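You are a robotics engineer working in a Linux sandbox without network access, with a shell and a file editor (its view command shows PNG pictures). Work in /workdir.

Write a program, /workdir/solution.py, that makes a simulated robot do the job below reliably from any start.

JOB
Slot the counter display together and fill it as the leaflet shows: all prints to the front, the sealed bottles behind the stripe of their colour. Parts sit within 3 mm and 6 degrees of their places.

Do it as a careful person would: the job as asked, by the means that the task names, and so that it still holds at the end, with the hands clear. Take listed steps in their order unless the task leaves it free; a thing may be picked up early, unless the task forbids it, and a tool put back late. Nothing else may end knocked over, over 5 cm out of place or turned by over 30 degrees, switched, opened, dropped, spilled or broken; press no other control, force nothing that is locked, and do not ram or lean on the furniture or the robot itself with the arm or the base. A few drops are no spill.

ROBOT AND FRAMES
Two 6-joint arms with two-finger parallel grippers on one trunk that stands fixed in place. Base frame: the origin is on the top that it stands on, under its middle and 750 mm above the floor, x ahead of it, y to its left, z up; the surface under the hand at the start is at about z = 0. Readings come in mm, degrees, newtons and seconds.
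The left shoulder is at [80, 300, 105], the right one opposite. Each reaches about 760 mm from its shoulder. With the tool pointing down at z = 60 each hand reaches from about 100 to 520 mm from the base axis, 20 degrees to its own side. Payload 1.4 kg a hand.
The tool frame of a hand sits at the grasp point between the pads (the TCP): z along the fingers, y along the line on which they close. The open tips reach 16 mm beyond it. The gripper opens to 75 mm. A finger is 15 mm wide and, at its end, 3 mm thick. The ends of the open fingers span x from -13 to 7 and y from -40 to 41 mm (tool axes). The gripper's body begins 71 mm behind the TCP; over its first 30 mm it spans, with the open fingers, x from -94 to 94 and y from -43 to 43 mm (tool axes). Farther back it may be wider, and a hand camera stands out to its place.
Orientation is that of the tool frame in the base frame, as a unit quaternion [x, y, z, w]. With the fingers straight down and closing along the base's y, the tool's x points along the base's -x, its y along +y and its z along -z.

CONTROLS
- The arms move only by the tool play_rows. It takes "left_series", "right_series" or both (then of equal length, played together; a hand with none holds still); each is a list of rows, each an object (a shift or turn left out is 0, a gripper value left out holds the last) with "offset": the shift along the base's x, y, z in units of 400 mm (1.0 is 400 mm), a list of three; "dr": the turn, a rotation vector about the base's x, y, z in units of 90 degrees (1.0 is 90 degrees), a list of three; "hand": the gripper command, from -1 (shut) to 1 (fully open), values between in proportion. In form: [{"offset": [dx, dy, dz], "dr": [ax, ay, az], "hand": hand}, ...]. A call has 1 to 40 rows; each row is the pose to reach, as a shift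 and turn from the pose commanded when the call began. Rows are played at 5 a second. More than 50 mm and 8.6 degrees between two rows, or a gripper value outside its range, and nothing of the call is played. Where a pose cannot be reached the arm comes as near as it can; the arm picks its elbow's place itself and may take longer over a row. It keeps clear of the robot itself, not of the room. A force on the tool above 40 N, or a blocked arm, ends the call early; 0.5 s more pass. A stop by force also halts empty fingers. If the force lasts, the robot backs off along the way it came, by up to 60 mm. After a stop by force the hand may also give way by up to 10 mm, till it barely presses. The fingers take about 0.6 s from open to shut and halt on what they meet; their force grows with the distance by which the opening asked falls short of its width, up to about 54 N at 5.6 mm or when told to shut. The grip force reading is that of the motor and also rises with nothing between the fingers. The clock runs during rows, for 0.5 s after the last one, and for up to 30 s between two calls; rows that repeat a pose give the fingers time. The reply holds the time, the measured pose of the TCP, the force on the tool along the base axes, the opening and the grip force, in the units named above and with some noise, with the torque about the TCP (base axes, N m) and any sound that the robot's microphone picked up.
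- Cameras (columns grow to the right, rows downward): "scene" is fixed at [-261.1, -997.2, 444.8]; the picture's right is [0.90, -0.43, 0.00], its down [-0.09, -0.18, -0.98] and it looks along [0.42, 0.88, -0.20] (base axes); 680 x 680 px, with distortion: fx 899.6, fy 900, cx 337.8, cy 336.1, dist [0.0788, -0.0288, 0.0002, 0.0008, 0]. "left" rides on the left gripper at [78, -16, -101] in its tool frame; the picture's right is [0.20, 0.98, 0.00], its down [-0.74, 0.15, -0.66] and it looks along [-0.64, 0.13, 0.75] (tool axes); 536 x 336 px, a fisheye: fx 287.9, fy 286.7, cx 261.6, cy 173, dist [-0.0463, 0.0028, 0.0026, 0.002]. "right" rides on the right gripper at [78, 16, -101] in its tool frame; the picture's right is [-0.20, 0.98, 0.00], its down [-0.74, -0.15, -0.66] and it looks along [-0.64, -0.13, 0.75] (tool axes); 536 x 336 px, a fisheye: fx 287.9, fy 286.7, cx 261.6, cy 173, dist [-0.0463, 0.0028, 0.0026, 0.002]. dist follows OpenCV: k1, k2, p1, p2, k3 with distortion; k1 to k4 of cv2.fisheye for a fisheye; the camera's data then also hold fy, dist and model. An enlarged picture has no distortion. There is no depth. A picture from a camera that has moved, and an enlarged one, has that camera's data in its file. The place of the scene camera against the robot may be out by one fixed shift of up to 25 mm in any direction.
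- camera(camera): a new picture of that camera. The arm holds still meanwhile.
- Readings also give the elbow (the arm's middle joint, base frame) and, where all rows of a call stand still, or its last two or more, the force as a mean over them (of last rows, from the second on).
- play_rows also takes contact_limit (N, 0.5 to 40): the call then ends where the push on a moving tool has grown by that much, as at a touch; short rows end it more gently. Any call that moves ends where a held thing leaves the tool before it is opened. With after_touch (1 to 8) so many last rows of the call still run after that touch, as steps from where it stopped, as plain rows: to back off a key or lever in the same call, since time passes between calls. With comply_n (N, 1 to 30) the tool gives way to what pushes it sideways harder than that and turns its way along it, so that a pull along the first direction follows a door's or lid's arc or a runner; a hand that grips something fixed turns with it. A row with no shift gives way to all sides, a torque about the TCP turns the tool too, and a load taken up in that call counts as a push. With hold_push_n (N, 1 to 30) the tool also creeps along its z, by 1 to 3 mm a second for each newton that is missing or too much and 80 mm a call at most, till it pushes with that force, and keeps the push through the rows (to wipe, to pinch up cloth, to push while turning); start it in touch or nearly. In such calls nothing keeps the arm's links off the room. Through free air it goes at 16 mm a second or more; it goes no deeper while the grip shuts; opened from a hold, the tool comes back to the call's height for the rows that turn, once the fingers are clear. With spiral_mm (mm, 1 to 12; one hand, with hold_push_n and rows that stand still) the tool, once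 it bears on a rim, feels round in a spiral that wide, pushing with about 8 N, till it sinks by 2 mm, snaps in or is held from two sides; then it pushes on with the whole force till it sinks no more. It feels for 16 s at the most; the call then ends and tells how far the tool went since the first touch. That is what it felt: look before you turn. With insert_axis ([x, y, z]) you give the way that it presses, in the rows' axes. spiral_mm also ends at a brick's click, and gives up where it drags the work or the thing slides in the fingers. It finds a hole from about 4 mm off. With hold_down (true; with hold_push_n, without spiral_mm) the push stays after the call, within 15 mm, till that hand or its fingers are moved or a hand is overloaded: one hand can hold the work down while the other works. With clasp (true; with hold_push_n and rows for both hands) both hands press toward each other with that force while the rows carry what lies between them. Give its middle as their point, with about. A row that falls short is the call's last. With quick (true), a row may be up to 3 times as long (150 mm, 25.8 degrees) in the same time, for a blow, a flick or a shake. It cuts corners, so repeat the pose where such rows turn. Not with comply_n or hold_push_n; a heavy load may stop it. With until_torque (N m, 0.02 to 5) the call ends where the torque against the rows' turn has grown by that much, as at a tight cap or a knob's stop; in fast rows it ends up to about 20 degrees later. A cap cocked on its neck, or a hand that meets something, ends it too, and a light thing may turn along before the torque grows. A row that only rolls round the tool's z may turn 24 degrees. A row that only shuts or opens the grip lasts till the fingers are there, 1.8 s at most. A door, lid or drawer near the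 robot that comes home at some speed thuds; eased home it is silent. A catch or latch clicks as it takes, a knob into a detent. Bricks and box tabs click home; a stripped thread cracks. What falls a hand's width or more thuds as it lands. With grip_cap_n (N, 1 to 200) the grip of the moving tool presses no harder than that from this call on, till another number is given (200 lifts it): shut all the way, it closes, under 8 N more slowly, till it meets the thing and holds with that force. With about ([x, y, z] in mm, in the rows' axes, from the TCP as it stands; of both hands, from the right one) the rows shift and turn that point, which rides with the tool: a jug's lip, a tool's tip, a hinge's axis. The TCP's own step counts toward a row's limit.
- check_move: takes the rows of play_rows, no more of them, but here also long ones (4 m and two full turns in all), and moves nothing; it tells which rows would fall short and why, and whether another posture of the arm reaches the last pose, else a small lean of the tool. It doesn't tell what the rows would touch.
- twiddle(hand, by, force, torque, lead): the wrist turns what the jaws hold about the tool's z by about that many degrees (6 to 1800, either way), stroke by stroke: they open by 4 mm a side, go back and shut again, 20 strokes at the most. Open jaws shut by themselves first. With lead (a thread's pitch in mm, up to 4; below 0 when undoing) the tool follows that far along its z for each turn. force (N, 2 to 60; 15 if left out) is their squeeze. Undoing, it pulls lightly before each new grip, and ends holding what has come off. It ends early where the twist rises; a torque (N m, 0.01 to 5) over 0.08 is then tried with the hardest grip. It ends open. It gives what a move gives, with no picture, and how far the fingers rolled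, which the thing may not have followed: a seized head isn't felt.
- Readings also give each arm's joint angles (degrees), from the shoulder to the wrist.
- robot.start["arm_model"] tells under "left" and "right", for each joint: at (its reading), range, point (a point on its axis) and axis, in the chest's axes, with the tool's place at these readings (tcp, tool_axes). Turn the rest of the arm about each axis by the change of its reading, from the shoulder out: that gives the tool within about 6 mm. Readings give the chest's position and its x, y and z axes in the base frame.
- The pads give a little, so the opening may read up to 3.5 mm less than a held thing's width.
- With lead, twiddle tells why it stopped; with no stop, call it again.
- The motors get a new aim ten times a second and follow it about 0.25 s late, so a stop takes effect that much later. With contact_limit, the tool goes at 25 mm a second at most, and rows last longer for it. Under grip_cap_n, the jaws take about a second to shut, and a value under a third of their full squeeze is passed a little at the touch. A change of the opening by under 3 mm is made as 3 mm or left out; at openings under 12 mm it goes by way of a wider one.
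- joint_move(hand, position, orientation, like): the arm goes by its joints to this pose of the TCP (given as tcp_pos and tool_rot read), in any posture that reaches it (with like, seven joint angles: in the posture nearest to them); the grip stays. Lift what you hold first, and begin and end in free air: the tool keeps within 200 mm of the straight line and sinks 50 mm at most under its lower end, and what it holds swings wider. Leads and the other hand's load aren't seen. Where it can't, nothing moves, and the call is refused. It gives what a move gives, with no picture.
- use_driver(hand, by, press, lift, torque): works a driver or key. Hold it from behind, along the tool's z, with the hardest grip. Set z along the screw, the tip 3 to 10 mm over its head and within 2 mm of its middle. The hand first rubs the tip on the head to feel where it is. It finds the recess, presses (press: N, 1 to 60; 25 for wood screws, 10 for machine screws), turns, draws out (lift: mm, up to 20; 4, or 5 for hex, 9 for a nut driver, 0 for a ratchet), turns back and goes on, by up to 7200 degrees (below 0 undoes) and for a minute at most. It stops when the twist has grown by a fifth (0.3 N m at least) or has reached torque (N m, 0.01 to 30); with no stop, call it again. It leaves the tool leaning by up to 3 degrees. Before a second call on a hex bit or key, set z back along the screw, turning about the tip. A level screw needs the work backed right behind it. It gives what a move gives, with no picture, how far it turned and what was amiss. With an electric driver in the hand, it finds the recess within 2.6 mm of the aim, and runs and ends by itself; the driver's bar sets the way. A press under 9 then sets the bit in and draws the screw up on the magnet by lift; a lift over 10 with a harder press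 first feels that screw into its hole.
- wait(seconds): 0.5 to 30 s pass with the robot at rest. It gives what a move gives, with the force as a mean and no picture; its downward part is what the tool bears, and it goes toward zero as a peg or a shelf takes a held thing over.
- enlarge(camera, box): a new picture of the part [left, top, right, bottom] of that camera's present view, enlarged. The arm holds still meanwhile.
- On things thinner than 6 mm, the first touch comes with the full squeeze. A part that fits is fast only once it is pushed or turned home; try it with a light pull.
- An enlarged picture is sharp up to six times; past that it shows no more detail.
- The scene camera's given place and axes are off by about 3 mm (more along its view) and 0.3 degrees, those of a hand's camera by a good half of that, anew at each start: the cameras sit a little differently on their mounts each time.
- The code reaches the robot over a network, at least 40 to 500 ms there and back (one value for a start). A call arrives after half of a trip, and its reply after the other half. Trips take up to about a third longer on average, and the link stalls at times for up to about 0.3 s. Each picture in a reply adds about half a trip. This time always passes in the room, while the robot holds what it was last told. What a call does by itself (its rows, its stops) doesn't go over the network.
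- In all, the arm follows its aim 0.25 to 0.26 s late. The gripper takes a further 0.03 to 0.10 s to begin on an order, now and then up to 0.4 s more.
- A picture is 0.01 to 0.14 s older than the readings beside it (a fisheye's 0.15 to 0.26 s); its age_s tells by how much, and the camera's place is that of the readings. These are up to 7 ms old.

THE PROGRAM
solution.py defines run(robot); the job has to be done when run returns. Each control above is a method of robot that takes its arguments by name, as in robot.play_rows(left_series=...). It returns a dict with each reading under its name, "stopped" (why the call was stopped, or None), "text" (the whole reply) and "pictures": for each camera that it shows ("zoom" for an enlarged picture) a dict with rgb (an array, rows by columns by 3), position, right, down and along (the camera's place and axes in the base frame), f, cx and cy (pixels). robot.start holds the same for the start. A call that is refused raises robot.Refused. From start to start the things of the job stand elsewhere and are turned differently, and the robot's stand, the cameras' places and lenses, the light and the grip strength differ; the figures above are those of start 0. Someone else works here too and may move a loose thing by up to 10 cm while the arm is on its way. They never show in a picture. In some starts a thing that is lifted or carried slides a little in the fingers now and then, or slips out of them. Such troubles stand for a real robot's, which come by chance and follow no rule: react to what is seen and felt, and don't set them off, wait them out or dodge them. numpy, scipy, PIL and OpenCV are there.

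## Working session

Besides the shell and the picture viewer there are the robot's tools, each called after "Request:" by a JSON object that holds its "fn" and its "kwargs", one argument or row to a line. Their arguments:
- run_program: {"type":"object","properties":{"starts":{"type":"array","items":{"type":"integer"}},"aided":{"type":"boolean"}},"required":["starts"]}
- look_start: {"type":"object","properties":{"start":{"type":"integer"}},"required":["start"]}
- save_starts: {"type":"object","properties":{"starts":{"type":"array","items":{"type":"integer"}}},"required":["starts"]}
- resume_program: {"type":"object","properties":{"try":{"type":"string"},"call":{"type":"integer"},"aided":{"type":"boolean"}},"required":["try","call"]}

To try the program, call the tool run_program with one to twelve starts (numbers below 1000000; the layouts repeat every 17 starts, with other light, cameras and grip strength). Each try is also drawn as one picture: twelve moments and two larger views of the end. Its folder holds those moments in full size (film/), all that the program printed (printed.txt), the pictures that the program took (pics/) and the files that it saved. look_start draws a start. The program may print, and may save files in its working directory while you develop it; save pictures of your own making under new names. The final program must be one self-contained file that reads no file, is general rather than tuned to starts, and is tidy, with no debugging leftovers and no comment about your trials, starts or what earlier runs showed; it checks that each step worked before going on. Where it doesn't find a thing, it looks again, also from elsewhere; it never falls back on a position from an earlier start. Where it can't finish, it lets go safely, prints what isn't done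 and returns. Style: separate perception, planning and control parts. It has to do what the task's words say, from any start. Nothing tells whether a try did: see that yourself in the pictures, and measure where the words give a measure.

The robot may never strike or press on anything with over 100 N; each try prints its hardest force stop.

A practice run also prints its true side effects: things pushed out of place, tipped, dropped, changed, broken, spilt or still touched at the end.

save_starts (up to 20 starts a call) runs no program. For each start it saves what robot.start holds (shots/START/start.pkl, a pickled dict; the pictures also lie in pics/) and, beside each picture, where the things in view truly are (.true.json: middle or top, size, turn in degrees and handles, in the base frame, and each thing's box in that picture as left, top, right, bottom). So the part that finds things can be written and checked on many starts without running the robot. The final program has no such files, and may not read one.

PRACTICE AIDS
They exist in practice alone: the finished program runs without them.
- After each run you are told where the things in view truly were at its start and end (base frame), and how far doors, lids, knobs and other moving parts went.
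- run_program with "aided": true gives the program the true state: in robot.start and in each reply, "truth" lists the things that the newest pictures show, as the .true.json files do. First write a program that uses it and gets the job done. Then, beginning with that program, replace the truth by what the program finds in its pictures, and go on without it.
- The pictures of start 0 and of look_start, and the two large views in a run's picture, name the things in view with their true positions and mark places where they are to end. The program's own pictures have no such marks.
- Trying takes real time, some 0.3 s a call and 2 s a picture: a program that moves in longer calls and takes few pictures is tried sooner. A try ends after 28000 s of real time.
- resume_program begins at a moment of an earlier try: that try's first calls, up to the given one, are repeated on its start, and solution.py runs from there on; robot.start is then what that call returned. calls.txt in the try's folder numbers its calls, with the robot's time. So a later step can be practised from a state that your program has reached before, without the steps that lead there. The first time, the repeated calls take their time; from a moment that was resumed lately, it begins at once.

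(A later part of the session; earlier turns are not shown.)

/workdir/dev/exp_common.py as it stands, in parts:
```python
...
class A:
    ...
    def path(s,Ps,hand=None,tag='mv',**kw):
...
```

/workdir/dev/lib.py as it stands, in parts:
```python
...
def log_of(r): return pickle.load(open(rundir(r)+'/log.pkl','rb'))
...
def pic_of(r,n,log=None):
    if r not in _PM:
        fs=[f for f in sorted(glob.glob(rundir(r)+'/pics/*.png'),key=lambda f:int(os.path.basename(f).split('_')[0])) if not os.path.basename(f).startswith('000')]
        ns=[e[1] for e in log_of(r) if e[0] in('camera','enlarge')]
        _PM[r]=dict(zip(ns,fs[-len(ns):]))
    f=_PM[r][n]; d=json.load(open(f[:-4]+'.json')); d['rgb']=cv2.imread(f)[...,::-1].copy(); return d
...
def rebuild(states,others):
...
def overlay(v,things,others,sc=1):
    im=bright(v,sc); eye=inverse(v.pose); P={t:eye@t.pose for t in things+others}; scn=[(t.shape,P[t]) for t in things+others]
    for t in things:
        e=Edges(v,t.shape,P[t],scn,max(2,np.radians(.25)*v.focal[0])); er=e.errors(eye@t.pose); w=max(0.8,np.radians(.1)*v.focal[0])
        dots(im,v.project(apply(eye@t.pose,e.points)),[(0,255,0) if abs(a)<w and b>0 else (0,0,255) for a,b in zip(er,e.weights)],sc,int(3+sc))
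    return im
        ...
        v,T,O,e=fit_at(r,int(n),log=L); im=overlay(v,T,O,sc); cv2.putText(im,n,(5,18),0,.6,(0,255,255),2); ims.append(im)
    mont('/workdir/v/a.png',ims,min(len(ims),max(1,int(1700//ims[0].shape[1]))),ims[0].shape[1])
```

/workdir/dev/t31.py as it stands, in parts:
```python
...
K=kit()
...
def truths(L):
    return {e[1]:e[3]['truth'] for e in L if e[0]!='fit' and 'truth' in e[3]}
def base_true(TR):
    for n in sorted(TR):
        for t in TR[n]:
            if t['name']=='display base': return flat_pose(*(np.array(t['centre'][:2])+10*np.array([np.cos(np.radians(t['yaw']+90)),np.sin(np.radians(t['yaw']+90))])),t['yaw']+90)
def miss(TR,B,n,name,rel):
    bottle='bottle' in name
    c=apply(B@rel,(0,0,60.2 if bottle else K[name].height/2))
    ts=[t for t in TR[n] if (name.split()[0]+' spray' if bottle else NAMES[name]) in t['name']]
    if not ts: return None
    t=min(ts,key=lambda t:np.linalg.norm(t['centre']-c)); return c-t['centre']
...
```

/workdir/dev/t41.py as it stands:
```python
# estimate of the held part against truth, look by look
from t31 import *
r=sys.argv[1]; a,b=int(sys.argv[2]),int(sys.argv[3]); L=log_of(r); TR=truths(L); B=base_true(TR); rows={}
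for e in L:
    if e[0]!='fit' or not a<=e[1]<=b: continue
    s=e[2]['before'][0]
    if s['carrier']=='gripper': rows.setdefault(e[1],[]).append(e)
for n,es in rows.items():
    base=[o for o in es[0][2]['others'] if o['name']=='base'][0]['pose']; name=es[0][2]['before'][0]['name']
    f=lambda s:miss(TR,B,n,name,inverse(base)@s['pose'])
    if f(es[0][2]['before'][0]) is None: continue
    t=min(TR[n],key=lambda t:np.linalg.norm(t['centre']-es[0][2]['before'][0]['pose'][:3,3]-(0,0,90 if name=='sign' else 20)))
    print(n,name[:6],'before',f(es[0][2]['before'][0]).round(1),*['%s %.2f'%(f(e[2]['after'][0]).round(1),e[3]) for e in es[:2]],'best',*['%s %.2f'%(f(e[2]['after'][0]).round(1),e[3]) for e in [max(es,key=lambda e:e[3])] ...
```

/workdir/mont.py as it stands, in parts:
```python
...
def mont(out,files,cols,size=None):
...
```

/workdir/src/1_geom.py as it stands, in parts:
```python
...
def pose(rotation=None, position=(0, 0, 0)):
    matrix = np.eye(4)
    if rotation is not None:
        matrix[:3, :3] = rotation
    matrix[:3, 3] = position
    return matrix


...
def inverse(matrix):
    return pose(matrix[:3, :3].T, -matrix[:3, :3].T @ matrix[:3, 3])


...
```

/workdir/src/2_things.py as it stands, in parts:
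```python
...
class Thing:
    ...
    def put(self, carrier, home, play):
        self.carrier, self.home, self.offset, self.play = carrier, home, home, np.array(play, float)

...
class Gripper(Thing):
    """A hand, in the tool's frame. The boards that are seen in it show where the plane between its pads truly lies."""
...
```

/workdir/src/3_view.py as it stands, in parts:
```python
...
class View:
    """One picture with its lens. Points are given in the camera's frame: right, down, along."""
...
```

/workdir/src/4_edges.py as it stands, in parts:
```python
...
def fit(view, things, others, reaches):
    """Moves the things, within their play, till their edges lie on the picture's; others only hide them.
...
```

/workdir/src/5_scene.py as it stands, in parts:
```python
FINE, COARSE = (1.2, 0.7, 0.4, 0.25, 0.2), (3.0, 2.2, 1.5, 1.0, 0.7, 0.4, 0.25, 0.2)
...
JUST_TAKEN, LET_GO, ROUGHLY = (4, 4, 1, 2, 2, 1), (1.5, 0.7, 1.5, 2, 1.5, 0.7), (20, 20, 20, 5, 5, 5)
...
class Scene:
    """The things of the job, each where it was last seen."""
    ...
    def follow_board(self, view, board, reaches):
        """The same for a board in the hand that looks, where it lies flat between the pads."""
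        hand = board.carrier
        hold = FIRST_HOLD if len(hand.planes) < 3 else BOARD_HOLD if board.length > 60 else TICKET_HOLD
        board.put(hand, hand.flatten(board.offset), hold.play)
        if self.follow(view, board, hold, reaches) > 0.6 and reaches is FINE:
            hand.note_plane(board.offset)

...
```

```bash
cd /workdir; for d in runs/025_start*; do [ -f $d/truth.txt ] && echo "$d $(grep -o 'pt [^;]*' $d/truth.txt | tail -1)"; done; grep -n "STEP\|GATE\|SITS\|TROUBLE\|grip" runs/025_start1/trace.txt | head -60; cd dev; python3 ev.py 025_start1 60 446 divider | cut -c1-200 | head -70
```

```text
runs/025_start1 pt 228,40,24 y-90.0 t1
runs/025_start13 pt 223,240,28 y-90.0 t3
runs/025_start14 pt 223,240,28 y-90.0 t3
runs/025_start15 pt 223,240,28 y-90.0 t3
runs/025_start16 pt 221,240,28 y-90.0 t5
runs/025_start17 pt 223,240,28 y-90.0 t0
runs/025_start24 pt 223,240,28 y-90.0 t2
runs/025_start25 pt 223,241,28 y-90.0 t3
runs/025_start27 pt 223,241,28 y-90.0 t2
runs/025_start28 pt 223,240,28 y-90.0 t3
runs/025_start29 pt 223,240,28 y-90.0 t3
1:STEP 0 find the base and the rack call 0 t 0.0
35:STEP 1 take up the sign call 13 t 45.5
64:  grip 29 r 3.1 [ 1.3 -0.8 -0.3]
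67:STEP 2 fit the left side board call 31 t 90.5
77:  grip 41 l 3.1 [ 1.2 -0.1  0.2]
102:  GATE lsb 40 calls 6
113:  SITS lsb True
114:STEP 3 fit the right side board call 59 t 134.0
124:  grip 69 l 3.1 [-0.8  0.2  1.2]
181:  GATE rsb 40 calls 19
191:  SITS rsb True
192:STEP 4 fit the long divider call 101 t 195.2
202:  grip 111 l 2.0 [ 0.   0.7 -1.2]
233:  GATE ld 8 calls 5
243:  SITS ld True
244:STEP 5 fit the left short divider call 131 t 242.2
252:  grip 139 l 2.0 [ 2.7 -2.5  0.7]
276:  GATE lsd 50 calls 5
290:  GATE lsd 25 calls 6
302:  GATE lsd 8 calls 4
313:  SITS lsd True
314:STEP 6 fit the right short divider call 166 t 296.2
322:  grip 174 l 2.0 [0.  2.3 1.5]
347:  GATE rsd 50 calls 6
423:  GATE rsd 25 calls 34
611:  TROUBLE 316 Trouble('it does not enter its slot')
612:STEP 6 fit the right short divider call 316 t 502.2
654:  GATE rsd 50 calls 13
669:  GATE rsd 25 calls 6
743:  GATE rsd 8 calls 37
754:  SITS rsd True
755:STEP 7 fit the front board call 382 t 591.2
765:  grip 392 l 3.1 [ 4.2 -2.9  0.3]
829:  GATE fb 40 calls 21
841:  SITS fb False
844:  grip 435 l 15.2 [-2.6  0.9 26.8]
846:  TROUBLE 436 Stuck('it does not sit in its place')
112 play open 2.0 | sd2 298,40,33 y-90 t0; ld3 332,41,61 y-90 t0
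113 play open 2.0 | ld3 331,71,131 y-90 t0
114 play open 2.0 | ld3 292,238,129 y-70 t0
116 play open 2.0 | ld3 292,240,122 y-70 t1
118 play open 2.0 | ld3 295,239,55 y-70 t0
119 play open 2.0 | ld3 293,241,54 y-70 t1
121 play open 2.0 | ld3 293,241,49 y-90 t0
122 play open 2.0 | ld3 292,241,50 y-90 t1
123 enla open None | ld3 292,241,50 y-90 t0
124 play open 2.0 | ld3 293,240,37 y-90 t0
128 play open 2.0 | ld3 293,241,38 y-90 t0
129 play open 14.0 | ld3 293,241,37 y-90 t0
140 play open 2.0 | sd2 298,40,60 y-90 t0
141 play open 2.0 | sd2 297,69,129 y-90 t0
142 play open 2.0 | sd2 293,261,107 y-1 t1
143 came open None | sd2 292,261,106 y-1 t1
144 play open 2.0 | sd2 292,264,100 y-1 t1
146 play open 2.0 | sd2 292,264,93 y-1 t1
147 play open 2.0 | sd2 292,262,91 y0 t1
149 play open 2.0 | sd2 292,260,77 y-1 t1
151 play open 2.0 | sd2 293,260,66 y-1 t1
152 play open 2.0 | sd2 292,261,66 y0 t1
153 play open 2.0 | sd2 292,262,64 y0 t1; ld3 292,241,37 y-90 t3
155 play open 2.0 | sd2 291,262,53 y0 t1; ld3 290,240,37 y-90 t9
157 play open 2.0 | sd2 290,262,53 y0 t1; ld3 289,240,37 y-90 t10
159 play open 2.0 | sd2 292,263,42 y0 t2; ld3 292,240,37 y-90 t2
161 play open 2.0 | sd2 292,263,39 y0 t1; ld3 292,240,37 y-90 t1
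162 enla open None | ld3 292,240,37 y-90 t0
163 play open 2.0 | sd2 290,263,54 y0 t10; ld3 291,240,45 y-82 t8
164 play open 14.0 | sd2 289,262,44 y2 t10; ld3 292,240,45 y-81 t12
175 play open 2.0 | sd1 263,41,59 y-90 t1
176 play open 2.0 | sd1 263,70,128 y-89 t1
177 play open 2.0 | sd1 292,216,105 y0 t1
178 came open None | sd1 292,217,105 y0 t1
179 play open 2.0 | sd1 289,217,97 y0 t0
181 play open 2.0 | sd1 290,217,88 y0 t0; ld3 293,239,45 y-81 t12
182 play open 2.0 | sd1 290,217,87 y0 t0
183 play open 2.0 | sd1 291,217,88 y0 t0
185 play open 2.0 | sd1 293,216,77 y0 t0; sd2 299,262,44 y0 t10; ld3 300,239,45 y-88 t12
187 play open 2.0 | sd1 294,216,69 y0 t1; sd2 300,262,44 y0 t10; ld3 301,239,44 y-89 t14
188 play open 2.0 | sd1 295,216,69 y0 t1; sd2 301,262,45 y0 t11; ld3 302,239,44 y-89 t15
189 play open 2.0 | sd1 295,216,69 y0 t2; sd2 301,262,45 y0 t12; ld3 302,239,44 y-89 t17
190 enla open None | sd2 302,262,46 y0 t13; ld3 303,239,44 y-89 t17
191 play open 2.0 | sd1 296,216,69 y0 t2; sd2 303,262,47 y1 t14; ld3 303,239,44 y-89 t19
192 play open 2.0 | sd1 297,216,68 y0 t2; sd2 303,262,47 y1 t15; ld3 304,239,43 y-88 t20
193 enla open None | ld3 304,239,43 y-88 t21
194 play open 2.0 | sd1 298,216,68 y0 t2; sd2 305,262,49 y1 t18; ld3 305,239,43 y-88 t24
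195 play open 2.0 | sd1 299,216,68 y0 t2; sd2 306,262,49 y2 t19; ld3 305,239,43 y-88 t25
196 enla open None | sd2 306,262,50 y2 t19; ld3 306,239,43 y-88 t25
197 play open 2.0 | sd2 307,262,50 y2 t20; ld3 306,239,42 y-88 t26
198 play open 2.0 | sd2 308,262,51 y2 t21; ld3 306,239,42 y-88 t27
200 play open 2.0 | sd1 299,216,67 y0 t2; sd2 309,262,51 y2 t22; ld3 307,239,42 y-88 t29
201 play open 2.0 | sd1 299,217,67 y0 t2; sd2 310,262,52 y2 t23; ld3 308,239,42 y-88 t30
202 enla open None | ld3 308,239,42 y-88 t31
203 play open 2.0 | sd1 303,217,64 y1 t4; sd2 316,262,52 y2 t25; ld3 312,239,39 y-88 t43
204 enla open None | sd1 303,217,63 y1 t4; sd2 316,262,53 y2 t25; ld3 312,239,38 y-88 t44
205 play open 2.0 | sd1 291,218,62 y0 t0; sd2 313,264,53 y-1 t25; ld3 307,241,36 y-90 t37
206 play open 2.0 | sd1 286,218,64 y0 t1; sd2 313,264,53 y-1 t24
207 play open 2.0 | sd1 287,216,64 y0 t1; sd2 313,262,52 y1 t24; ld3 307,239,36 y-90 t38
209 play open 2.0 | sd1 288,216,69 y0 t2
210 play open 2.0 | sd1 289,216,69 y0 t2
212 play open 2.0 | sd1 288,217,70 y0 t3
213 play open 2.0 | sd1 288,216,71 y0 t3
217 play open 2.0 | sd2 314,262,52 y1 t24
219 play open 2.0 | sd1 291,216,61 y0 t3; sd2 315,262,52 y1 t23; ld3 309,239,34 y-90 t46
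220 enla open None | sd2 316,262,52 y1 t23
221 play open 2.0 | sd1 293,216,60 y0 t2; sd2 317,262,52 y1 t23; ld3 310,239,33 y-90 t50
223 enla open None | sd2 318,262,52 y1 t23
224 play open 2.0 | sd1 294,216,60 y0 t2
226 enla open None | sd1 294,216,60 y0 t1
```

```bash
cd /workdir; sed -n '288,313p' runs/025_start1/trace.txt | cut -c1-170; cd dev; python3 - <<'E'
from lib import *
L=log_of('025_start1')
for e in L:
    if e[0]=='play_rows' and 161<=e[1]<=165:
        print(e[1],[(np.round(np.array(r['offset'])*400,1).tolist(),np.round(np.array(r['dr'])*90,1).tolist()) for r in e[2]['left_series']],e[3]['left_tcp_pos'],e[3]['left_joint angles'],e[3]['time_s'],e[3]['text'][:0],[k for k in e[3] if 'left' not in k and 'right' not in k])
E
```

```text
    plane [-0.35, 0.11, -0.34] [-0.35, -0.05, -0.19]
    at [ 0.2  0.4 12.   0.2  0.1 12.1] rot [ 0.1 -0.1 -0.2] hand [-27.6   0.3  48.3   0.2 -12.9  -0.3] F [ 0.5 -1.   1.4]
  GATE lsd 25 calls 6
  move 157 l [264. 263.  72.] miss [ 0.2 -0.4 -0.1  0.   0.2 -0.2] dq [ 0.1  0.2 -0.1  0.  -0.  -0.1] sag [ 0.   0.3 -0.1  0.1  0.1  0.1]
  fit 158 base [292.1 239.3   0.5  -0.1  -0.3  -0.7] 4 0.55
  best_of 158 lsd 1 0.34 play 1 [ 0.2 -0.   0.  -0.  -0.1  0. ]
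  best_of 158 lsd 1 0.61 play 5 [ 0.5 -0.  -2.1 -0.  -0.4  0. ]
    plane [-0.34, -0.03, -0.21] [-0.34, -0.04, -0.2]
    at [0.4 0.6 9.3 0.4 0.3 9.6] rot [ 0.3 -0.2 -0.2] hand [-27.7   0.3  50.7  -0.  -12.5  -0.2] F [ 0.2 -0.3  0.5]
  move 159 l [266. 263.  61.] miss [ 2.1  0.4 -0.1  0.3 -0.1 -0. ] dq [ 0.   0.4 -0.3 -0.2  0.3 -0. ] sag [ 0.   0.3 -0.1  0.1  0.1  0.1]
  fit 160 base [292.  239.3   0.7  -0.1  -0.6  -0.7] 4 0.64
  best_of 160 lsd 1 0.26 play 1 [-0. -0.  0. -0. -0.  0.]
  best_of 160 lsd 1 0.26 play 5 [ 0.1 -0.   0.5 -0.  -0.2  0. ]
    at [ 2.3  1.  -2.   2.3  0.9 -2.2] rot [ 0.2  0.1 -0.1] hand [-27.7   0.3  50.6   0.  -12.5  -0.2] F [0.4 0.1 1.8]
  GATE lsd 8 calls 4
  move 161 l [266. 263.  58.] miss [ 2.5  0.6 -0.2  0.1  0.   0.2] dq [-0.2  0.6 -0.4 -0.1  0.1 -0. ] sag [ 0.   0.3 -0.1  0.1  0.1  0.1]
  fit 162 base [292.3 239.3   1.   -0.1  -0.9  -0.7] 4 0.61
  best_of 162 lsd 1 0.23 play 1 [-0.   0.   0.1 -0.  -0.  -0. ]
  best_of 162 lsd 1 0.24 play 5 [-0.1  0.   1.3 -0.   0.  -0. ]
  best_of 162 lsd 10 0.39 play 5 [  6.9  -0.  -11.7   0.   -9.    0. ]
    at [  9.6   0.8 -23.3   8.6   0.9 -10.1] rot [ 0.3 -8.8  0. ] hand [-24.4   0.4  67.   -0.   -3.4  -0.2] F [2.1 0.5 1.7]
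  move 163 l [267. 263.  77.] miss [ 0.2  0.1 -1.9  0.4  0.   0.2] dq [ 0.2  0.3  0.2 -0.3  0.4  0.3] sag [ 0.   0.3 -0.1  0.1  0.1  0.1]
  move 165 l [268. 263. 105.] miss [ 0.3  0.4 -2.1  0.1  0.2  0.2] dq [-0.1  0.4  0.1 -0.2  0.1  0. ] sag [ 0.   0.3 -0.1  0.1  0.1  0.1]
  fit 166 base [292.6 239.6   0.6  -0.1  -0.3  -0.5] 4 0.59
  best_of 166 lsd 2 0.30 play 1.5 [ 0.3  0.5 -3.   1.1  0.1  0.3]
  SITS lsd True
161 [([-0.2, -2.3, -0.8], [-0.1, -0.9, -0.5]), ([-0.2, -2.3, -0.8], [-0.1, -0.9, -0.5])] [267.5, 262.3, 58.9] [10.3, -14.9, 0.0, 131.8, 49.9, 92.8, 10.6] 289.7  ['stopped', 'text', 'time_s', 'chest position', 'chest axes', 'truth', 'pictures']
163 [([4.8, 2.6, 12.5], [0.3, 4.8, 0.1]), ([4.9, 2.4, 22.4], [0.1, 9.3, 0.0]), ([4.9, 2.4, 22.4], [0.1, 9.3, 0.0])] [267.9, 263.3, 77.5] [9.0, -6.9, 0.0, 121.3, 61.2, 91.4, 9.7] 293.2  ['stopped', 'text', 'time_s', 'chest position', 'chest axes', 'truth', 'pictures']
164 [([0.0, 0.0, 0.0], [0.0, 0.0, 0.0]), ([0.0, 0.0, 0.0], [0.0, 0.0, 0.0])] [268.0, 263.4, 78.3] [9.0, -6.7, 0.0, 121.0, 61.6, 91.4, 9.7] 294.5  ['stopped', 'text', 'time_s', 'chest position', 'chest axes', 'truth', 'pictures']
165 [([0.3, -0.8, 11.4], [0.5, -0.4, 0.1]), ([0.1, -0.8, 21.5], [0.5, -0.4, 0.1]), ([-0.1, -0.8, 31.5], [0.5, -0.4, 0.1]), ([-0.1, -0.8, 31.5], [0.5, -0.4, 0.1])] [267.9, 262.9, 106.2] [9.2, -7.1, 0.0, 114.9, 68.4, 91.5, 9.7] 296.2  ['stopped', 'text', 'time_s', 'chest position', 'chest axes', 'truth', 'pictures']
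```

```bash
cd /workdir/dev; python3 t41.py 025_start1 143 163; cat > t47.py <<'E'
# overlay of the k-th fit of a call
from lib import *
r=sys.argv[1]; L=log_of(r); ims=[]
for a in sys.argv[2:]:
    n,k=map(int,a.split(',')); e=[e for e in L if e[0]=='fit' and e[1]==n][k]; v=View(pic_of(r,n)); v.pose=e[2]['camera']; T,O=rebuild(e[2]['after'],e[2]['others'])
    im=overlay(v,T,O,1.5); cv2.putText(im,a,(5,18),0,.6,(0,255,255),2); ims.append(im)
mont('/workdir/v/a.png',ims,min(len(ims),2),ims[0].shape[1])
E
python3 t47.py 025_start1 156,1 158,2 160,1 162,1
```

```text
143 left s before [0.8 0.8 0.4] [1.1 0.5 0.3] 0.47 [ 2.6  0.6 -0.7] 0.40 best -1.0 1
145 left s before [ 0.5  0.1 -0.2] [ 0.6 -0.  -0.3] 0.60 [ 1.5  0.  -0.8] 0.62 best -1.0 1
148 left s before [ 1.1  1.2 -0.2] [ 1.2  1.  -0.2] 0.56 [ 2.2  1.1 -0.8] 0.58 best 0.0 1
150 left s before [ 1.   1.  -0.4] [ 1.1  0.8 -0.4] 0.27 [ 1.4  0.9 -1.4] 0.30 best -1.0 1
154 left s before [0.2 0.2 0.3] [0.  0.1 0.2] 0.26 [ 1.4  0.1 -1.8] 0.48 best 0.0 1
156 left s before [ 1.4  0.8 -2.6] [ 1.5  0.7 -2.7] 0.48 [ 2.2  0.7 -4. ] 0.68 best 0.0 1
158 left s before [ 3.   0.8 -4.4] [ 3.1  0.8 -4.4] 0.34 [ 3.3  0.8 -6.5] 0.61 best 0.0 1
160 left s before [ 3.4  0.3 -7.1] [ 3.4  0.3 -7.1] 0.26 [ 3.4  0.3 -6.6] 0.26 best 0.0 2
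162 left s before [ 3.3  0.2 -7. ] [ 3.3  0.2 -6.9] 0.23 [ 3.2  0.2 -5.7] 0.24 best [  6.2   0.2 -19. ] 0.39 0.0 1
```

View /workdir/v/a.png

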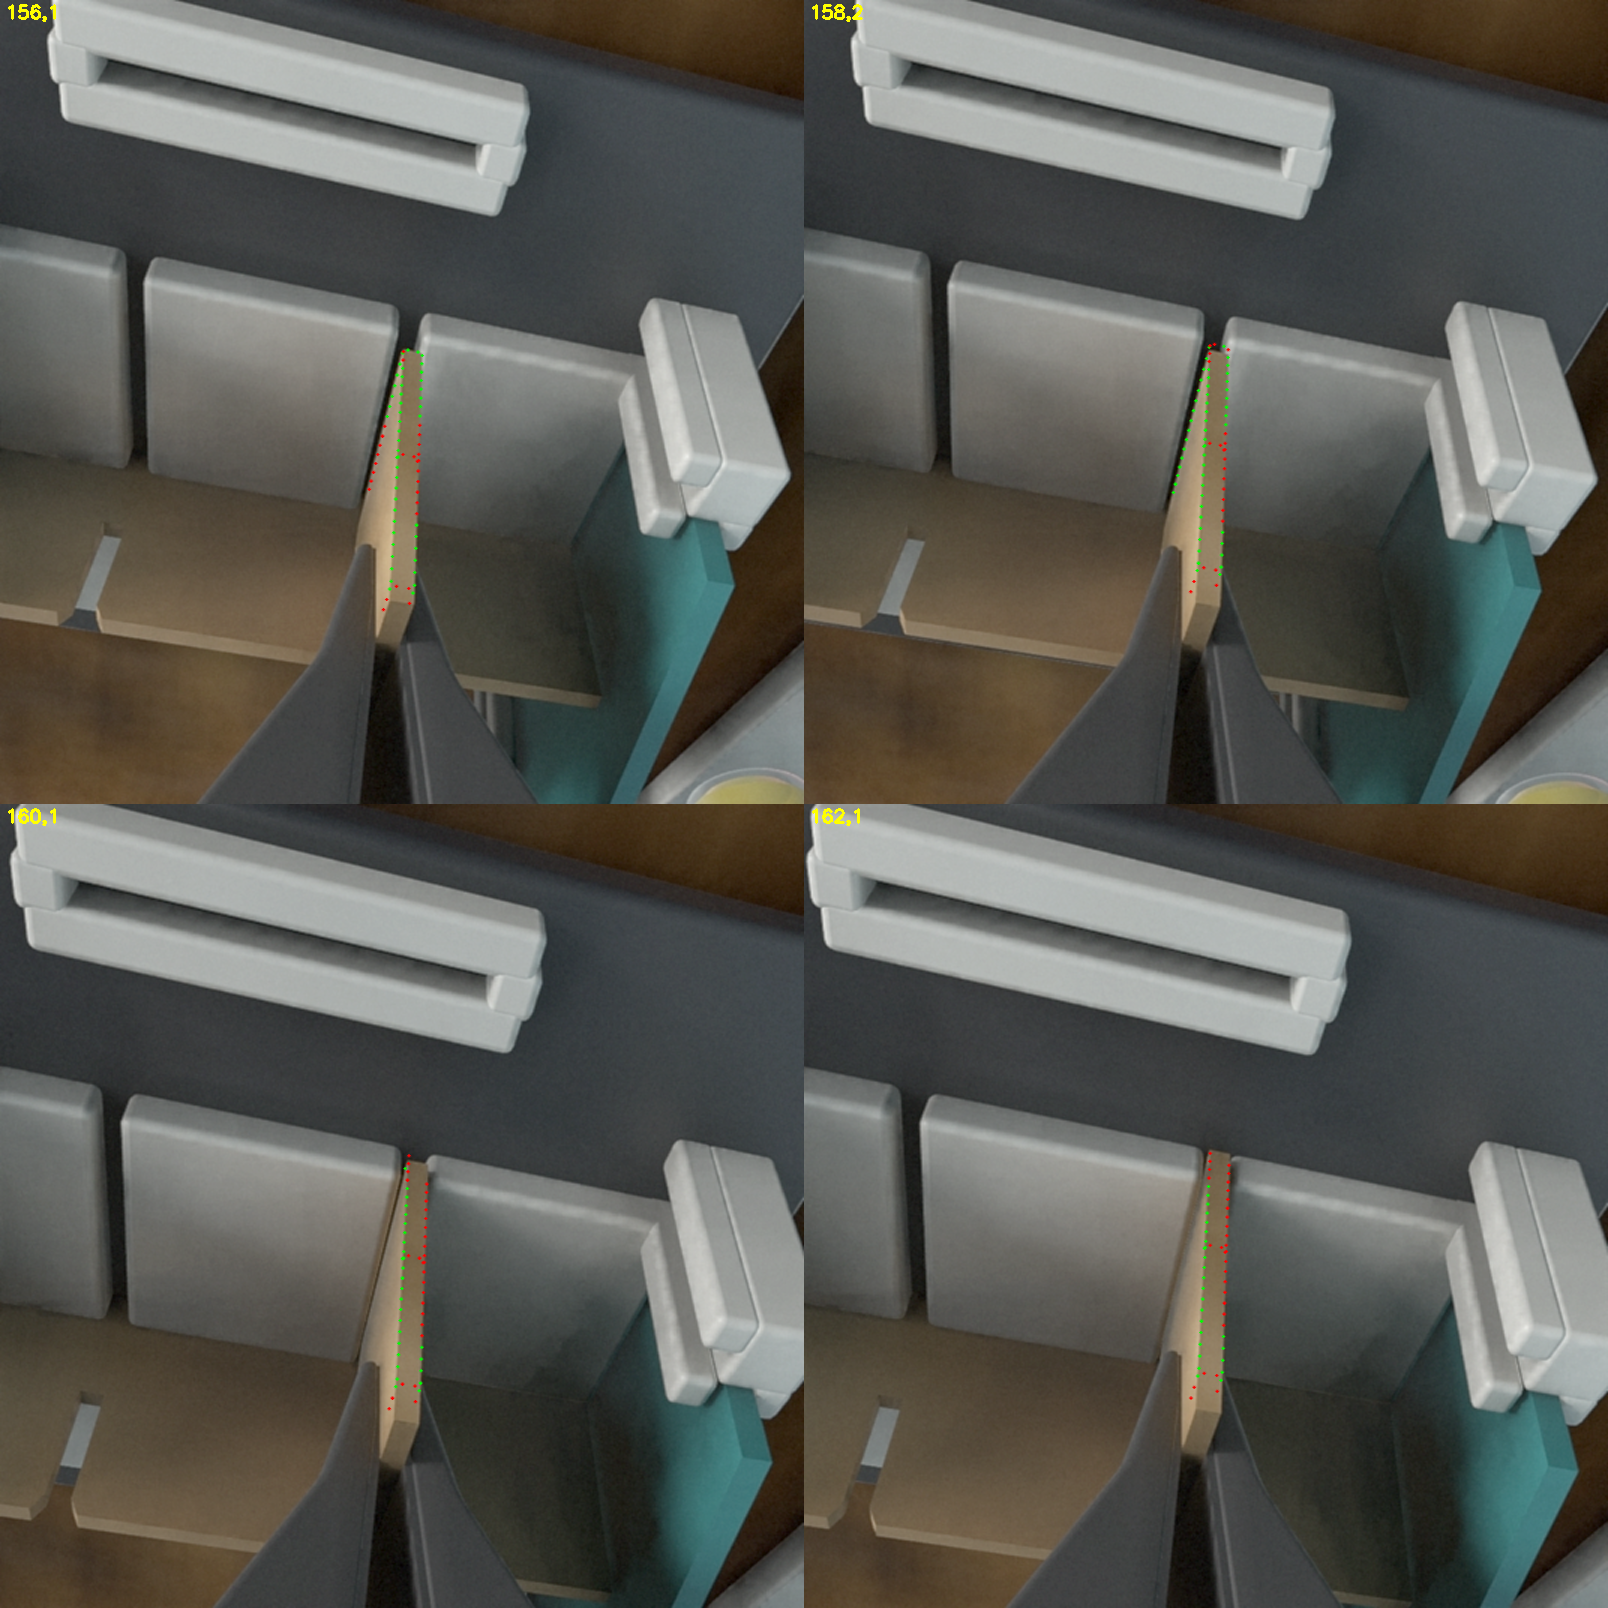

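```bash
cd /workdir/dev; cat t42.py; cat t41.py
```

```text
# held boards replayed with the present follow_board
from t31 import *
import time
D=pickle.load(open('held.pkl','rb')); HANDS={}; E=[]; t0=time.time()
which=sys.argv[1].split(','); only=sys.argv[2] if len(sys.argv)>2 else None
for i,(r,name,B,seq) in enumerate(D):
    if r[9:] not in which: continue
    if only and name!=only and name!='left side board': continue
    hand=HANDS.setdefault(r,Gripper()); out=[]; part=copy(K[name])
    for k,(e,tr) in enumerate(seq[:10]):
        v=View(pic_of(r,e[1])); v.pose=e[2]['camera']; T,O=rebuild(e[2]['after'],e[2]['others'])
        g=[o for o in O if o.name=='gripper'][0]; hand.offset,hand.shape=g.pose,g.shape
        if k==0: part.put(hand,inverse(g.pose)@e[2]['before'][-1]['pose'],JUST_TAKEN)
        sc=Scene.__new__(Scene); sc.parts=lambda:[]; others=O+T[:-1]
        sc.update=lambda view,things,reaches:fit(view,things,others,reaches)
        sc.follow_board(v,part,FINE if v.model is None else COARSE)
        out.append(miss({0:tr},B,0,name,inverse(T[0].pose)@part.pose))
    o=np.array(out)
    if only and name!=only: continue
    E.append(o[1:])
    if np.abs(o[1:]).max()>2.2 or only: print(i,r[9:],name,' '.join('(%.1f %.1f %.1f)'%tuple(a) for a in o),flush=True)
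E=np.vstack(E); print('rms',np.sqrt((E**2).mean(0)),'over 2.2:',(np.abs(E).max(1)>2.2).sum(),'of',len(E),'t',round(time.time()-t0),{r:six_of(h.pads)[[1,3,5]] for r,h in HANDS.items()})
# estimate of the held part against truth, look by look
from t31 import *
r=sys.argv[1]; a,b=int(sys.argv[2]),int(sys.argv[3]); L=log_of(r); TR=truths(L); B=base_true(TR); rows={}
for e in L:
    if e[0]!='fit' or not a<=e[1]<=b: continue
    s=e[2]['before'][0]
    if s['carrier']=='gripper': rows.setdefault(e[1],[]).append(e)
for n,es in rows.items():
    base=[o for o in es[0][2]['others'] if o['name']=='base'][0]['pose']; name=es[0][2]['before'][0]['name']
    f=lambda s:miss(TR,B,n,name,inverse(base)@s['pose'])
    if f(es[0][2]['before'][0]) is None: continue
    t=min(TR[n],key=lambda t:np.linalg.norm(t['centre']-es[0][2]['before'][0]['pose'][:3,3]-(0,0,90 if name=='sign' else 20)))
    print(n,name[:6],'before',f(es[0][2]['before'][0]).round(1),*['%s %.2f'%(f(e[2]['after'][0]).round(1),e[3]) for e in es[:2]],'best',*['%s %.2f'%(f(e[2]['after'][0]).round(1),e[3]) for e in [max(es,key=lambda e:e[3])] if len(es)>2],t['yaw'],t['tilt'])
```

```bash
cd /workdir/dev; cat t31.py | head -40; cat > t48.py <<'E'
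# cache of all looks at boards held by the left hand (new log format)
from t31 import *
out=[]
for d in sorted(glob.glob('/workdir/runs/%s_start*'%sys.argv[1]),key=lambda d:int(d.split('start')[-1])):
    r=os.path.basename(d)
    if not os.path.exists(d+'/log.pkl'): continue
    L=log_of(r); TR=truths(L); B=base_true(TR); rows={}; seqs=[]
    for e in L:
        if e[0]=='fit' and e[2]['before'][0]['carrier']=='gripper' and 'bottle' not in e[2]['before'][0]['name'] and e[2]['before'][0]['name']!='sign': rows.setdefault(e[1],[]).append(e)
    for n,es in rows.items():
        name=es[0][2]['before'][0]['name']
        if not seqs or seqs[-1][1]!=name: seqs.append((r,name,B,[]))
        seqs[-1][3].append((es[0],TR.get(n)))
    out+=seqs
pickle.dump(out,open('held_%s.pkl'%sys.argv[1],'wb')); print(len(out),sum(len(s[3]) for s in out))
E
python3 t48.py 025
```

```text
# in-hand estimate against truth
from lib import *
K=kit()
NAMES={'left side board':'sloped side','right side board':'sloped side','long divider':'long div','left short divider':'short div','right short divider':'short div','front board':'front board','sign':'sign','price ticket':'ticket'}
def truths(L):
    return {e[1]:e[3]['truth'] for e in L if e[0]!='fit' and 'truth' in e[3]}
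def base_true(TR):
    for n in sorted(TR):
        for t in TR[n]:
            if t['name']=='display base': return flat_pose(*(np.array(t['centre'][:2])+10*np.array([np.cos(np.radians(t['yaw']+90)),np.sin(np.radians(t['yaw']+90))])),t['yaw']+90)
def miss(TR,B,n,name,rel):
    bottle='bottle' in name
    c=apply(B@rel,(0,0,60.2 if bottle else K[name].height/2))
    ts=[t for t in TR[n] if (name.split()[0]+' spray' if bottle else NAMES[name]) in t['name']]
    if not ts: return None
    t=min(ts,key=lambda t:np.linalg.norm(t['centre']-c)); return c-t['centre']
if __name__=='__main__':
  for d in sorted(glob.glob('/workdir/runs/%s_start*'%sys.argv[1]),key=lambda d:int(d.split('start')[-1])):
    r=os.path.basename(d); L=log_of(r); TR=truths(L); B=base_true(TR); rows={}; k=0; last=None
    for e in L:
        if e[0]!='fit' or e[2]['after'][0]['name']!='base' or e[2]['after'][-1]['carrier'] not in ('camera','gripper'): continue
        a=e[2]['after']; m=miss(TR,B,e[1],a[-1]['name'],inverse(a[0]['pose'])@a[-1]['pose'])
        if a[-1]['name']!=last: k+=1; last=a[-1]['name']
        if m is not None: rows.setdefault((k,last),[]).append(m)
    print(r[4:],' '.join('%s(%.1f %.1f %.1f)'%(''.join(w[0] for w in n.split()),*np.median(v[:6],0)) for (k,n),v in rows.items()))
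76 716
```

```bash
cd /workdir/dev; cat > t49.py <<'E'
# held boards replayed (new format); argv: tag, variant file, [start filter], [name]
import sys,time,lib
if sys.argv[2]!='-':
    for f in sys.argv[2].split('+'): exec(open('var/'+f+'.py').read(),vars(lib))
from t31 import *
D=sum((pickle.load(open('held_%s.pkl'%t,'rb')) for t in sys.argv[1].split(',')),[]); HANDS={}; E={}; t0=time.time()
which=sys.argv[3].split(',') if len(sys.argv)>3 else None; only=sys.argv[4] if len(sys.argv)>4 else None; bad=[]
for i,(r,name,B,seq) in enumerate(D):
    if which and r[9:] not in which: continue
    if r=='025_start1' and name in('right short divider','front board'): continue
    hand=HANDS.setdefault(r,Gripper()); out=[]; part=copy(K[name])
    for k,(e,tr) in enumerate(seq[:14]):
        v=View(pic_of(r,e[1])); v.pose=e[2]['camera']; T,O=rebuild(e[2]['before'],e[2]['others'])
        g=[o for o in O if o.name=='gripper'][0]; hand.offset,hand.shape=g.pose,g.shape; base=[o for o in O if o.name=='base'][0]
        O=[o for o in O if np.linalg.norm(o.pose[:3,3]-g.pose[:3,3])<260]
        if k==0: part.put(hand,inverse(g.pose)@e[2]['before'][0]['pose'],JUST_TAKEN)
        sc=Scene.__new__(Scene); sc.parts=lambda:[]; sc.base=base
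        sc.update=lambda view,things,reaches:fit(view,things,O,reaches)
        sc.follow_board(v,part,FINE if v.model is None else COARSE)
        m=miss({0:tr},B,0,name,inverse(base.pose)@part.pose)
        if m is not None: out.append(m)
    o=np.array(out); E.setdefault(name.split()[-2][0]+name.split()[-1][0],[]).append(o[1:])
    if only==name or only=='all': print(r[9:],name,' '.join('(%.1f %.1f %.1f)'%tuple(a) for a in o),flush=True)
    if np.abs(o[1:]).max()>2.2: bad.append('%s:%s:%.0f'%(r[9:],''.join(w[0] for w in name.split()),np.abs(o[1:]).max()))
print(sys.argv[2],'t',round(time.time()-t0),' '.join(bad))
for n,e in list(E.items())+[('all',sum(E.values(),[]))]:
    e=np.vstack(e); print('   ',n,'mean',e.mean(0),'rms',np.sqrt((e**2).mean(0)),'over 2.2:',(np.abs(e).max(1)>2.2).sum(),'of',len(e))
E
mkdir -p var; cat > var/blind.py <<'E'
Scene.follow_board=lambda s,v,b,r:None
E
export OMP_NUM_THREADS=1; python3 t49.py 025 - > /tmp/a & python3 t49.py 025 blind > /tmp/b; wait; cat /tmp/a /tmp/b
```

```text
- t 99 1:lsb:3 1:rsb:3 1:lsd:19 13:pt:5 14:ld:2 15:rsd:9 24:lsb:3 24:lsd:3 24:rsd:3 24:fb:3 24:pt:3 25:ld:2 25:rsd:4 25:fb:3 25:pt:2 27:rsd:3 28:lsd:6 29:lsb:2 29:lsd:3 29:rsd:6 29:fb:3
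    sb mean [ 0.33  0.34 -0.64] rms [1.15 0.63 1.53] over 2.2: 19 of 109
    ld mean [ 0.01 -0.46  0.01] rms [0.49 0.83 1.2 ] over 2.2: 2 of 69
    sd mean [ 0.07  0.09 -0.59] rms [1.57 0.43 2.58] over 2.2: 55 of 206
    fb mean [-0.11 -0.86 -0.87] rms [0.4  1.14 1.49] over 2.2: 11 of 62
    pt mean [ 0.16 -0.61 -0.66] rms [0.41 1.35 1.27] over 2.2: 9 of 49
    all mean [ 0.11 -0.12 -0.56] rms [1.18 0.78 1.98] over 2.2: 96 of 495
blind t 19 13:pt:4 14:rsb:2 27:lsb:4 27:rsd:4 28:lsd:5 29:lsd:3 29:rsd:6
    sb mean [-0.5   0.32 -0.03] rms [0.98 0.74 0.85] over 2.2: 5 of 109
    ld mean [-0.03  0.32 -0.02] rms [0.55 0.75 0.54] over 2.2: 0 of 69
    sd mean [-0.52  0.09  0.41] rms [1.15 0.44 1.73] over 2.2: 39 of 206
    fb mean [-0.07  0.07 -0.38] rms [0.38 0.64 0.78] over 2.2: 0 of 62
    pt mean [ 0.14 -0.28 -0.82] rms [0.34 1.09 0.99] over 2.2: 3 of 49
    all mean [-0.33  0.14  0.03] rms [0.91 0.67 1.27] over 2.2: 47 of 495
```

```bash
cd /workdir/dev; export OMP_NUM_THREADS=1; python3 t49.py 025 blind 13,27,28,29 all | grep "^13 price\|^27 left side\|^27 right short\|^28 left short\|^29 .* short" | cut -c1-260; python3 t49.py 025 - 13,27,28,29 all | grep "^13 price\|^27 left side\|^27 right short\|^28 left short\|^29 .* short" | cut -c1-260
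```

```text
13 price ticket (0.3 -3.1 0.9) (0.6 -3.7 0.6) (0.6 -2.7 0.3) (0.5 -3.0 0.3) (-0.0 -2.0 0.2) (0.4 -0.1 -0.8) (0.6 0.3 -0.7) (0.0 0.7 -0.2) (0.1 -0.2 -0.5)
27 left side board (-1.4 1.0 4.6) (-0.7 0.6 2.8) (-0.1 0.5 3.3) (-1.0 0.4 2.8) (-0.6 0.1 4.4)
27 right short divider (0.5 0.2 3.6) (-0.2 -0.4 4.1) (-0.4 -0.1 3.6) (-0.6 -0.3 4.0) (-0.7 -0.2 3.4) (-0.3 0.1 3.5) (-0.1 -0.1 4.3) (-0.1 0.4 3.4) (-1.0 0.2 3.9) (-1.1 0.2 3.7)
28 left short divider (-0.2 0.3 -0.4) (0.1 -0.8 -0.9) (-1.3 -0.2 -2.1) (-3.3 -0.0 -1.0) (-3.6 -0.2 -1.0) (-3.7 -0.6 -1.1) (-3.9 -0.5 -1.7) (-3.4 -0.5 -1.0) (-3.4 -0.5 -1.2) (-5.4 -0.7 -1.3) (-4.4 -0.8 -0.8) (-4.3 -0.8 -0.9) (-3.5 -0.8 -0.9) (-3.5 -0.7 -1.1)
29 left short divider (0.7 -0.1 2.3) (-0.5 0.0 3.0) (-0.3 0.3 2.0) (0.2 -0.1 2.2) (0.1 0.6 2.4) (-0.0 0.3 3.0) (0.3 0.7 2.2) (0.5 0.3 2.7) (0.1 0.8 2.1) (0.6 0.8 2.3) (-0.0 0.6 1.5)
29 right short divider (1.0 1.1 5.7) (1.0 0.8 5.6) (1.1 -0.1 5.4) (1.3 0.6 4.7) (1.2 0.3 5.2) (1.4 0.1 5.1) (0.4 0.2 5.0) (0.5 0.2 5.2) (0.6 0.2 5.3) (0.2 -0.2 5.5) (-0.3 0.2 5.4) (-0.1 0.8 5.5) (0.4 0.5 5.5) (-0.2 0.5 5.4)
13 price ticket (0.5 -5.1 -1.7) (0.8 -5.4 -1.2) (0.8 -3.8 -1.3) (0.7 -3.9 -1.3) (0.1 -2.9 -1.2) (0.6 -0.9 -1.7) (0.7 -0.5 -1.6) (0.1 -0.1 -1.0) (0.2 -0.9 -1.3)
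27 left side board (-0.8 0.6 0.9) (-0.1 0.3 -0.9) (0.4 0.3 -0.4) (-0.4 0.1 -0.8) (-0.0 -0.1 0.8)
27 right short divider (2.3 0.2 2.2) (1.5 -0.4 2.8) (1.3 -0.1 2.4) (1.0 -0.3 2.7) (-0.2 -0.2 0.9) (-0.3 0.0 0.5) (0.0 -0.1 1.2) (0.2 0.4 0.2) (-0.8 0.2 0.6) (-0.8 0.2 0.3)
28 left short divider (0.0 0.3 0.5) (-0.2 -0.8 1.1) (-1.5 -0.2 -0.1) (-3.6 -0.0 0.9) (-3.9 -0.2 0.9) (-4.0 -0.6 0.7) (-4.1 -0.5 0.0) (-3.7 -0.5 0.8) (-3.6 -0.5 0.6) (-5.6 -0.7 0.6) (-4.7 -0.8 1.1) (-4.7 -0.8 1.2) (-4.0 -0.8 1.2) (-4.0 -0.7 1.2)
29 left short divider (1.2 -0.1 2.3) (0.2 -0.0 2.9) (0.6 0.3 1.7) (1.2 -0.1 1.8) (1.2 0.6 1.9) (0.9 0.2 -0.9) (1.3 0.7 -1.8) (1.5 0.3 -1.4) (1.2 0.8 -2.1) (1.8 0.8 -1.8) (1.2 0.6 -2.5)
29 right short divider (2.8 1.1 6.5) (2.5 0.8 6.4) (2.5 -0.1 6.2) (2.6 0.6 5.4) (2.5 0.3 6.0) (-0.4 0.1 -4.6) (-0.1 0.3 -4.7) (-0.1 0.2 -4.5) (-0.0 0.2 -4.3) (-0.5 -0.2 -4.3) (-0.7 0.1 -4.2) (-0.4 0.7 -4.2) (0.1 0.5 -4.1) (-0.6 0.4 -4.2)
```

```bash
cd /workdir; awk '/STEP 5/,/STEP 6/' runs/025_start28/trace.txt | grep "fit\|at \|GATE" | cut -c1-130 | head -60; cd dev; python3 ev.py 025_start28 130 200 divider | cut -c1-150 | head -40
```

```text
STEP 5 fit the left short divider call 120 t 187.1
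  fit 123 rack [354.1  39.1   3.5  -0.8   0.    0.7] 5 0.73
  fit 125 rack [351.3  37.6   3.2  -0.9   0.1   0.4] 5 0.76
  fit 133 base [293.2 240.8   0.5   0.1   0.1   0.4] 4 0.77
    at [-1.4 -1.6 69.2 -1.4 -2.4 67.8] rot [ 0.4  0.9 -0.6] hand [-24.8  -1.   43.9   0.2 -14.4   0.2] F [ 2.2 -0.3  2.3]
  fit 135 base [293.2 241.    0.1   0.    0.1   0.5] 4 0.85
    at [-1.2  0.1 62.  -1.2 -0.7 62.3] rot [-0.1 -0.2 -0.5] hand [-24.1  -1.   42.9   0.2 -14.    0.2] F [ 1.7 -1.7  2.3]
  fit 138 base [294.2 240.9   1.8   0.2  -0.2   0.5] 4 0.86
    at [-0.6  0.2 52.  -0.6  0.4 51.7] rot [-0.1  0.2  0.2] hand [-24.2  -1.   42.9   0.2 -14.    0.2] F [-0.2  0.3 -5.3]
  fit 140 base [295.6 240.9   0.4   0.2  -0.    0.5] 4 0.49
    at [-1.4 -0.6 42.5 -1.4 -0.6 43.3] rot [-0.2 -0.5  0. ] hand [-24.2  -1.   43.    0.2 -13.9   0.2] F [2.2 0.  2.3]
  GATE lsd 50 calls 5
  fit 144 base [295.1 241.    0.8   0.2   0.1   0.5] 4 0.47
    at [ 0.3 -0.6 27.7  0.3 -0.7 28.1] rot [ 0.  -0.3 -0.1] hand [-24.2  -1.   43.1   0.2 -13.9   0.1] F [ 1.   0.1 -1. ]
  fit 146 base [294.6 240.7   0.5   0.    0.    0.4] 4 0.41
    at [ 0.2 -0.  16.5  0.1 -0.  16.9] rot [ 0.1 -0.3  0. ] hand [-24.2  -1.   43.2   0.3 -13.8   0.1] F [ 0.7 -1.5  1.8]
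  GATE lsd 25 calls 6
  fit 149 base [294.5 240.4   0.3  -0.1   0.    0.4] 4 0.39
    at [ 0.   0.1 15.8  0.  -0.1 16.2] rot [ 0.  -0.2 -0.1] hand [-24.2  -1.   43.2   0.3 -13.8   0.1] F [-2.1 -1.1  7.5]
  fit 151 base [294.  240.3  -0.6  -0.1  -0.1   0.2] 4 0.38
    at [-0.4 -0.1 15.3 -0.4  0.  16.2] rot [ 0.  -0.6  0. ] hand [-24.2  -1.   43.2   0.2 -13.8   0.2] F [-3.4  0.7 18.2]
  fit 155 base [294.4 240.8  -0.2  -0.1  -0.    0.4] 4 0.38
    at [-0.3  0.1 15.2 -0.3 -0.2 16.1] rot [-0.1 -0.6 -0.2] hand [-24.2  -1.   43.2   0.2 -13.8   0.1] F [-4.7 -0.8  9.4]
  fit 157 base [295.4 240.8  -2.5  -0.1   0.    0.3] 4 0.29
    at [-2.4 -0.  15.3 -2.4 -0.4 15.8] rot [ 0.  -0.3 -0.2] hand [-24.2  -1.   43.1   0.2 -13.9   0.2] F [-5.1  0.  20.7]
  fit 160 base [294.2 240.9  -0.9  -0.4  -0.    0.2] 4 0.41
    at [-0.7 -0.2 16.1 -0.7 -0.3 16.2] rot [ 0.2 -0.1 -0.1] hand [-24.1  -1.   43.    0.2 -13.9   0.2] F [-3.5  0.8 14.8]
  fit 163 base [294.4 240.7  -0.5  -0.4  -0.1   0.3] 4 0.38
    at [-0.8 -0.2 16.3 -0.8 -0.5 16. ] rot [-0.   0.2 -0.2] hand [-24.1  -1.   42.8   0.1 -14.1   0.2] F [-2.6 -2.5 14. ]
  fit 166 base [294.4 240.6  -0.4  -0.3  -0.1   0.3] 4 0.38
    at [-1.  -0.3 16.3 -1.  -0.4 16.2] rot [-0.2  0.1 -0.1] hand [-24.1  -1.   42.6   0.1 -14.2   0.2] F [-2.7 -0.8 13.4]
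  fit 169 base [294.3 240.5  -0.4  -0.2  -0.1   0.1] 4 0.40
    at [-1.1 -0.3 16.4 -1.1 -0.4 16.1] rot [-0.2  0.2 -0. ] hand [-24.1  -1.   42.5   0.1 -14.3   0.2] F [-1.7  0.5 12.7]
  fit 173 base [294.4 241.2  -0.4  -0.2  -0.3   0.3] 4 0.38
    at [-1.1 -0.2 15.9 -1.1 -0.4 15.9] rot [-0.1  0.  -0.1] hand [-24.1  -1.   42.7   0.2 -14.2   0.1] F [-2.5 -0.9 14.8]
  fit 175 base [294.8 241.   -2.4  -0.3  -0.    0.2] 4 0.26
    at [-3.  -0.5 14.4 -3.  -0.5 15.2] rot [-0.1 -0.5  0. ] hand [-24.1  -1.   42.7   0.1 -14.2   0.2] F [-5.6  0.7 24.7]
  fit 178 base [294.5 240.9  -0.6  -0.4   0.    0.2] 4 0.39
    at [-1.  -0.1 15.4 -1.  -0.5 16.1] rot [ 0.1 -0.4 -0.2] hand [-24.2  -1.   43.    0.2 -13.9   0.1] F [-2.6 -1.9 17.3]
  fit 181 base [294.1 240.8  -0.7  -0.2   0.    0.3] 4 0.42
    at [-0.9 -0.1 15.1 -0.9 -0.5 15.7] rot [-0.4 -0.3 -0.3] hand [-24.1  -1.   43.    0.2 -13.9   0.2] F [-4.5 -0.6 14.2]
  fit 184 base [294.  240.6  -0.6   0.1   0.2   0.2] 4 0.38
    at [-0.8 -0.2 14.8 -0.8 -0.5 15.5] rot [-0.4 -0.5 -0.2] hand [-24.1  -1.   43.    0.2 -13.8   0.2] F [-4.1  0.6 13.4]
  fit 188 base [293.2 240.9  -0.5   0.1   0.5   0.3] 4 0.35
    at [-3.7  0.4  4.  -3.7  0.1  2.2] rot [ 0.1  1.2 -0.2] hand [-24.1  -1.   43.    0.2 -13.7   0.2] F [-1.3  0.4  3.4]
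  fit 191 base [291.2 241.3   0.5   0.1   0.1   0.3] 4 0.66
    at [-0.8  0.4  4.4 -0.8  0.3  2.2] rot [ 0.1  1.4 -0.1] hand [-24.1  -1.   43.    0.2 -13.7   0.2] F [ 0.7  0.8 -1.8]
  fit 193 base [290.4 241.3  -0.5   0.1  -0.    0.4] 4 0.75
    at [ 0.5  0.1  1.2  0.5 -0.   0.9] rot [-0.1  0.2 -0.1] hand [-24.3  -1.   43.    0.2 -13.6   0.2] F [-1.8  0.7 11.1]
  GATE lsd 8 calls 47
  fit 195 base [290.1 240.9  -0.7   0.    0.1   0.4] 4 0.76
    at [ 0.6  0.2  1.1  0.6 -0.1  1.4] rot [-0.1 -0.3 -0.2] hand [-24.3  -1.   42.9   0.2 -13.5   0.2] F [ 0.4  0.7 16.4]
  fit 199 base [291.2 240.3   0.5   0.4   0.    0.5] 4 0.77
STEP 6 fit the right short divider call 199 t 270.0
130 play open 2.2 | sd2 301,41,58 y-90 t0
131 play open 2.2 | sd2 299,69,127 y-91 t0
132 play open 2.2 | sd2 292,260,105 y0 t1
134 play open 2.2 | sd2 292,263,98 y0 t0
136 play open 2.2 | sd2 292,263,87 y0 t1
137 play open 2.2 | sd2 294,263,89 y0 t0
139 play open 2.2 | sd2 295,262,79 y0 t0; ld3 295,240,37 y-90 t4
141 play open 2.2 | sd2 297,263,66 y0 t0; ld3 297,240,37 y-90 t11
142 play open 2.2 | sd2 297,263,64 y0 t0
143 play open 2.2 | sd2 297,262,64 y0 t0
145 play open 2.2 | sd2 297,263,53 y0 t0; ld3 298,240,37 y-90 t13
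147 play open 2.2 | ld3 297,240,36 y-90 t12
150 play open 2.2 | sd2 296,263,52 y0 t0; ld3 297,240,36 y-90 t11
156 play open 2.2 | sd2 296,263,52 y0 t1
158 play open 2.2 | sd2 297,263,52 y0 t0; ld3 297,240,36 y-90 t12
161 play open 2.2 | ld3 297,240,36 y-90 t11
165 play open 2.2 | sd2 296,263,52 y0 t0
172 play open 2.2 | sd2 296,263,52 y0 t1
174 play open 2.2 | ld3 297,240,36 y-90 t10
176 play open 2.2 | sd2 296,263,52 y0 t0
179 play open 2.2 | sd2 296,263,52 y0 t1
185 play open 2.2 | sd2 296,263,51 y0 t0
186 play open 2.2 | sd2 295,263,48 y0 t1; ld3 296,240,37 y-90 t6
187 play open 2.2 | sd2 293,263,38 y0 t2; ld3 293,240,37 y-90 t0
190 play open 2.2 | sd2 294,263,39 y0 t2; ld3 293,240,37 y-90 t1
192 play open 2.2 | sd2 294,263,37 y0 t0; ld3 294,240,37 y-90 t0
```

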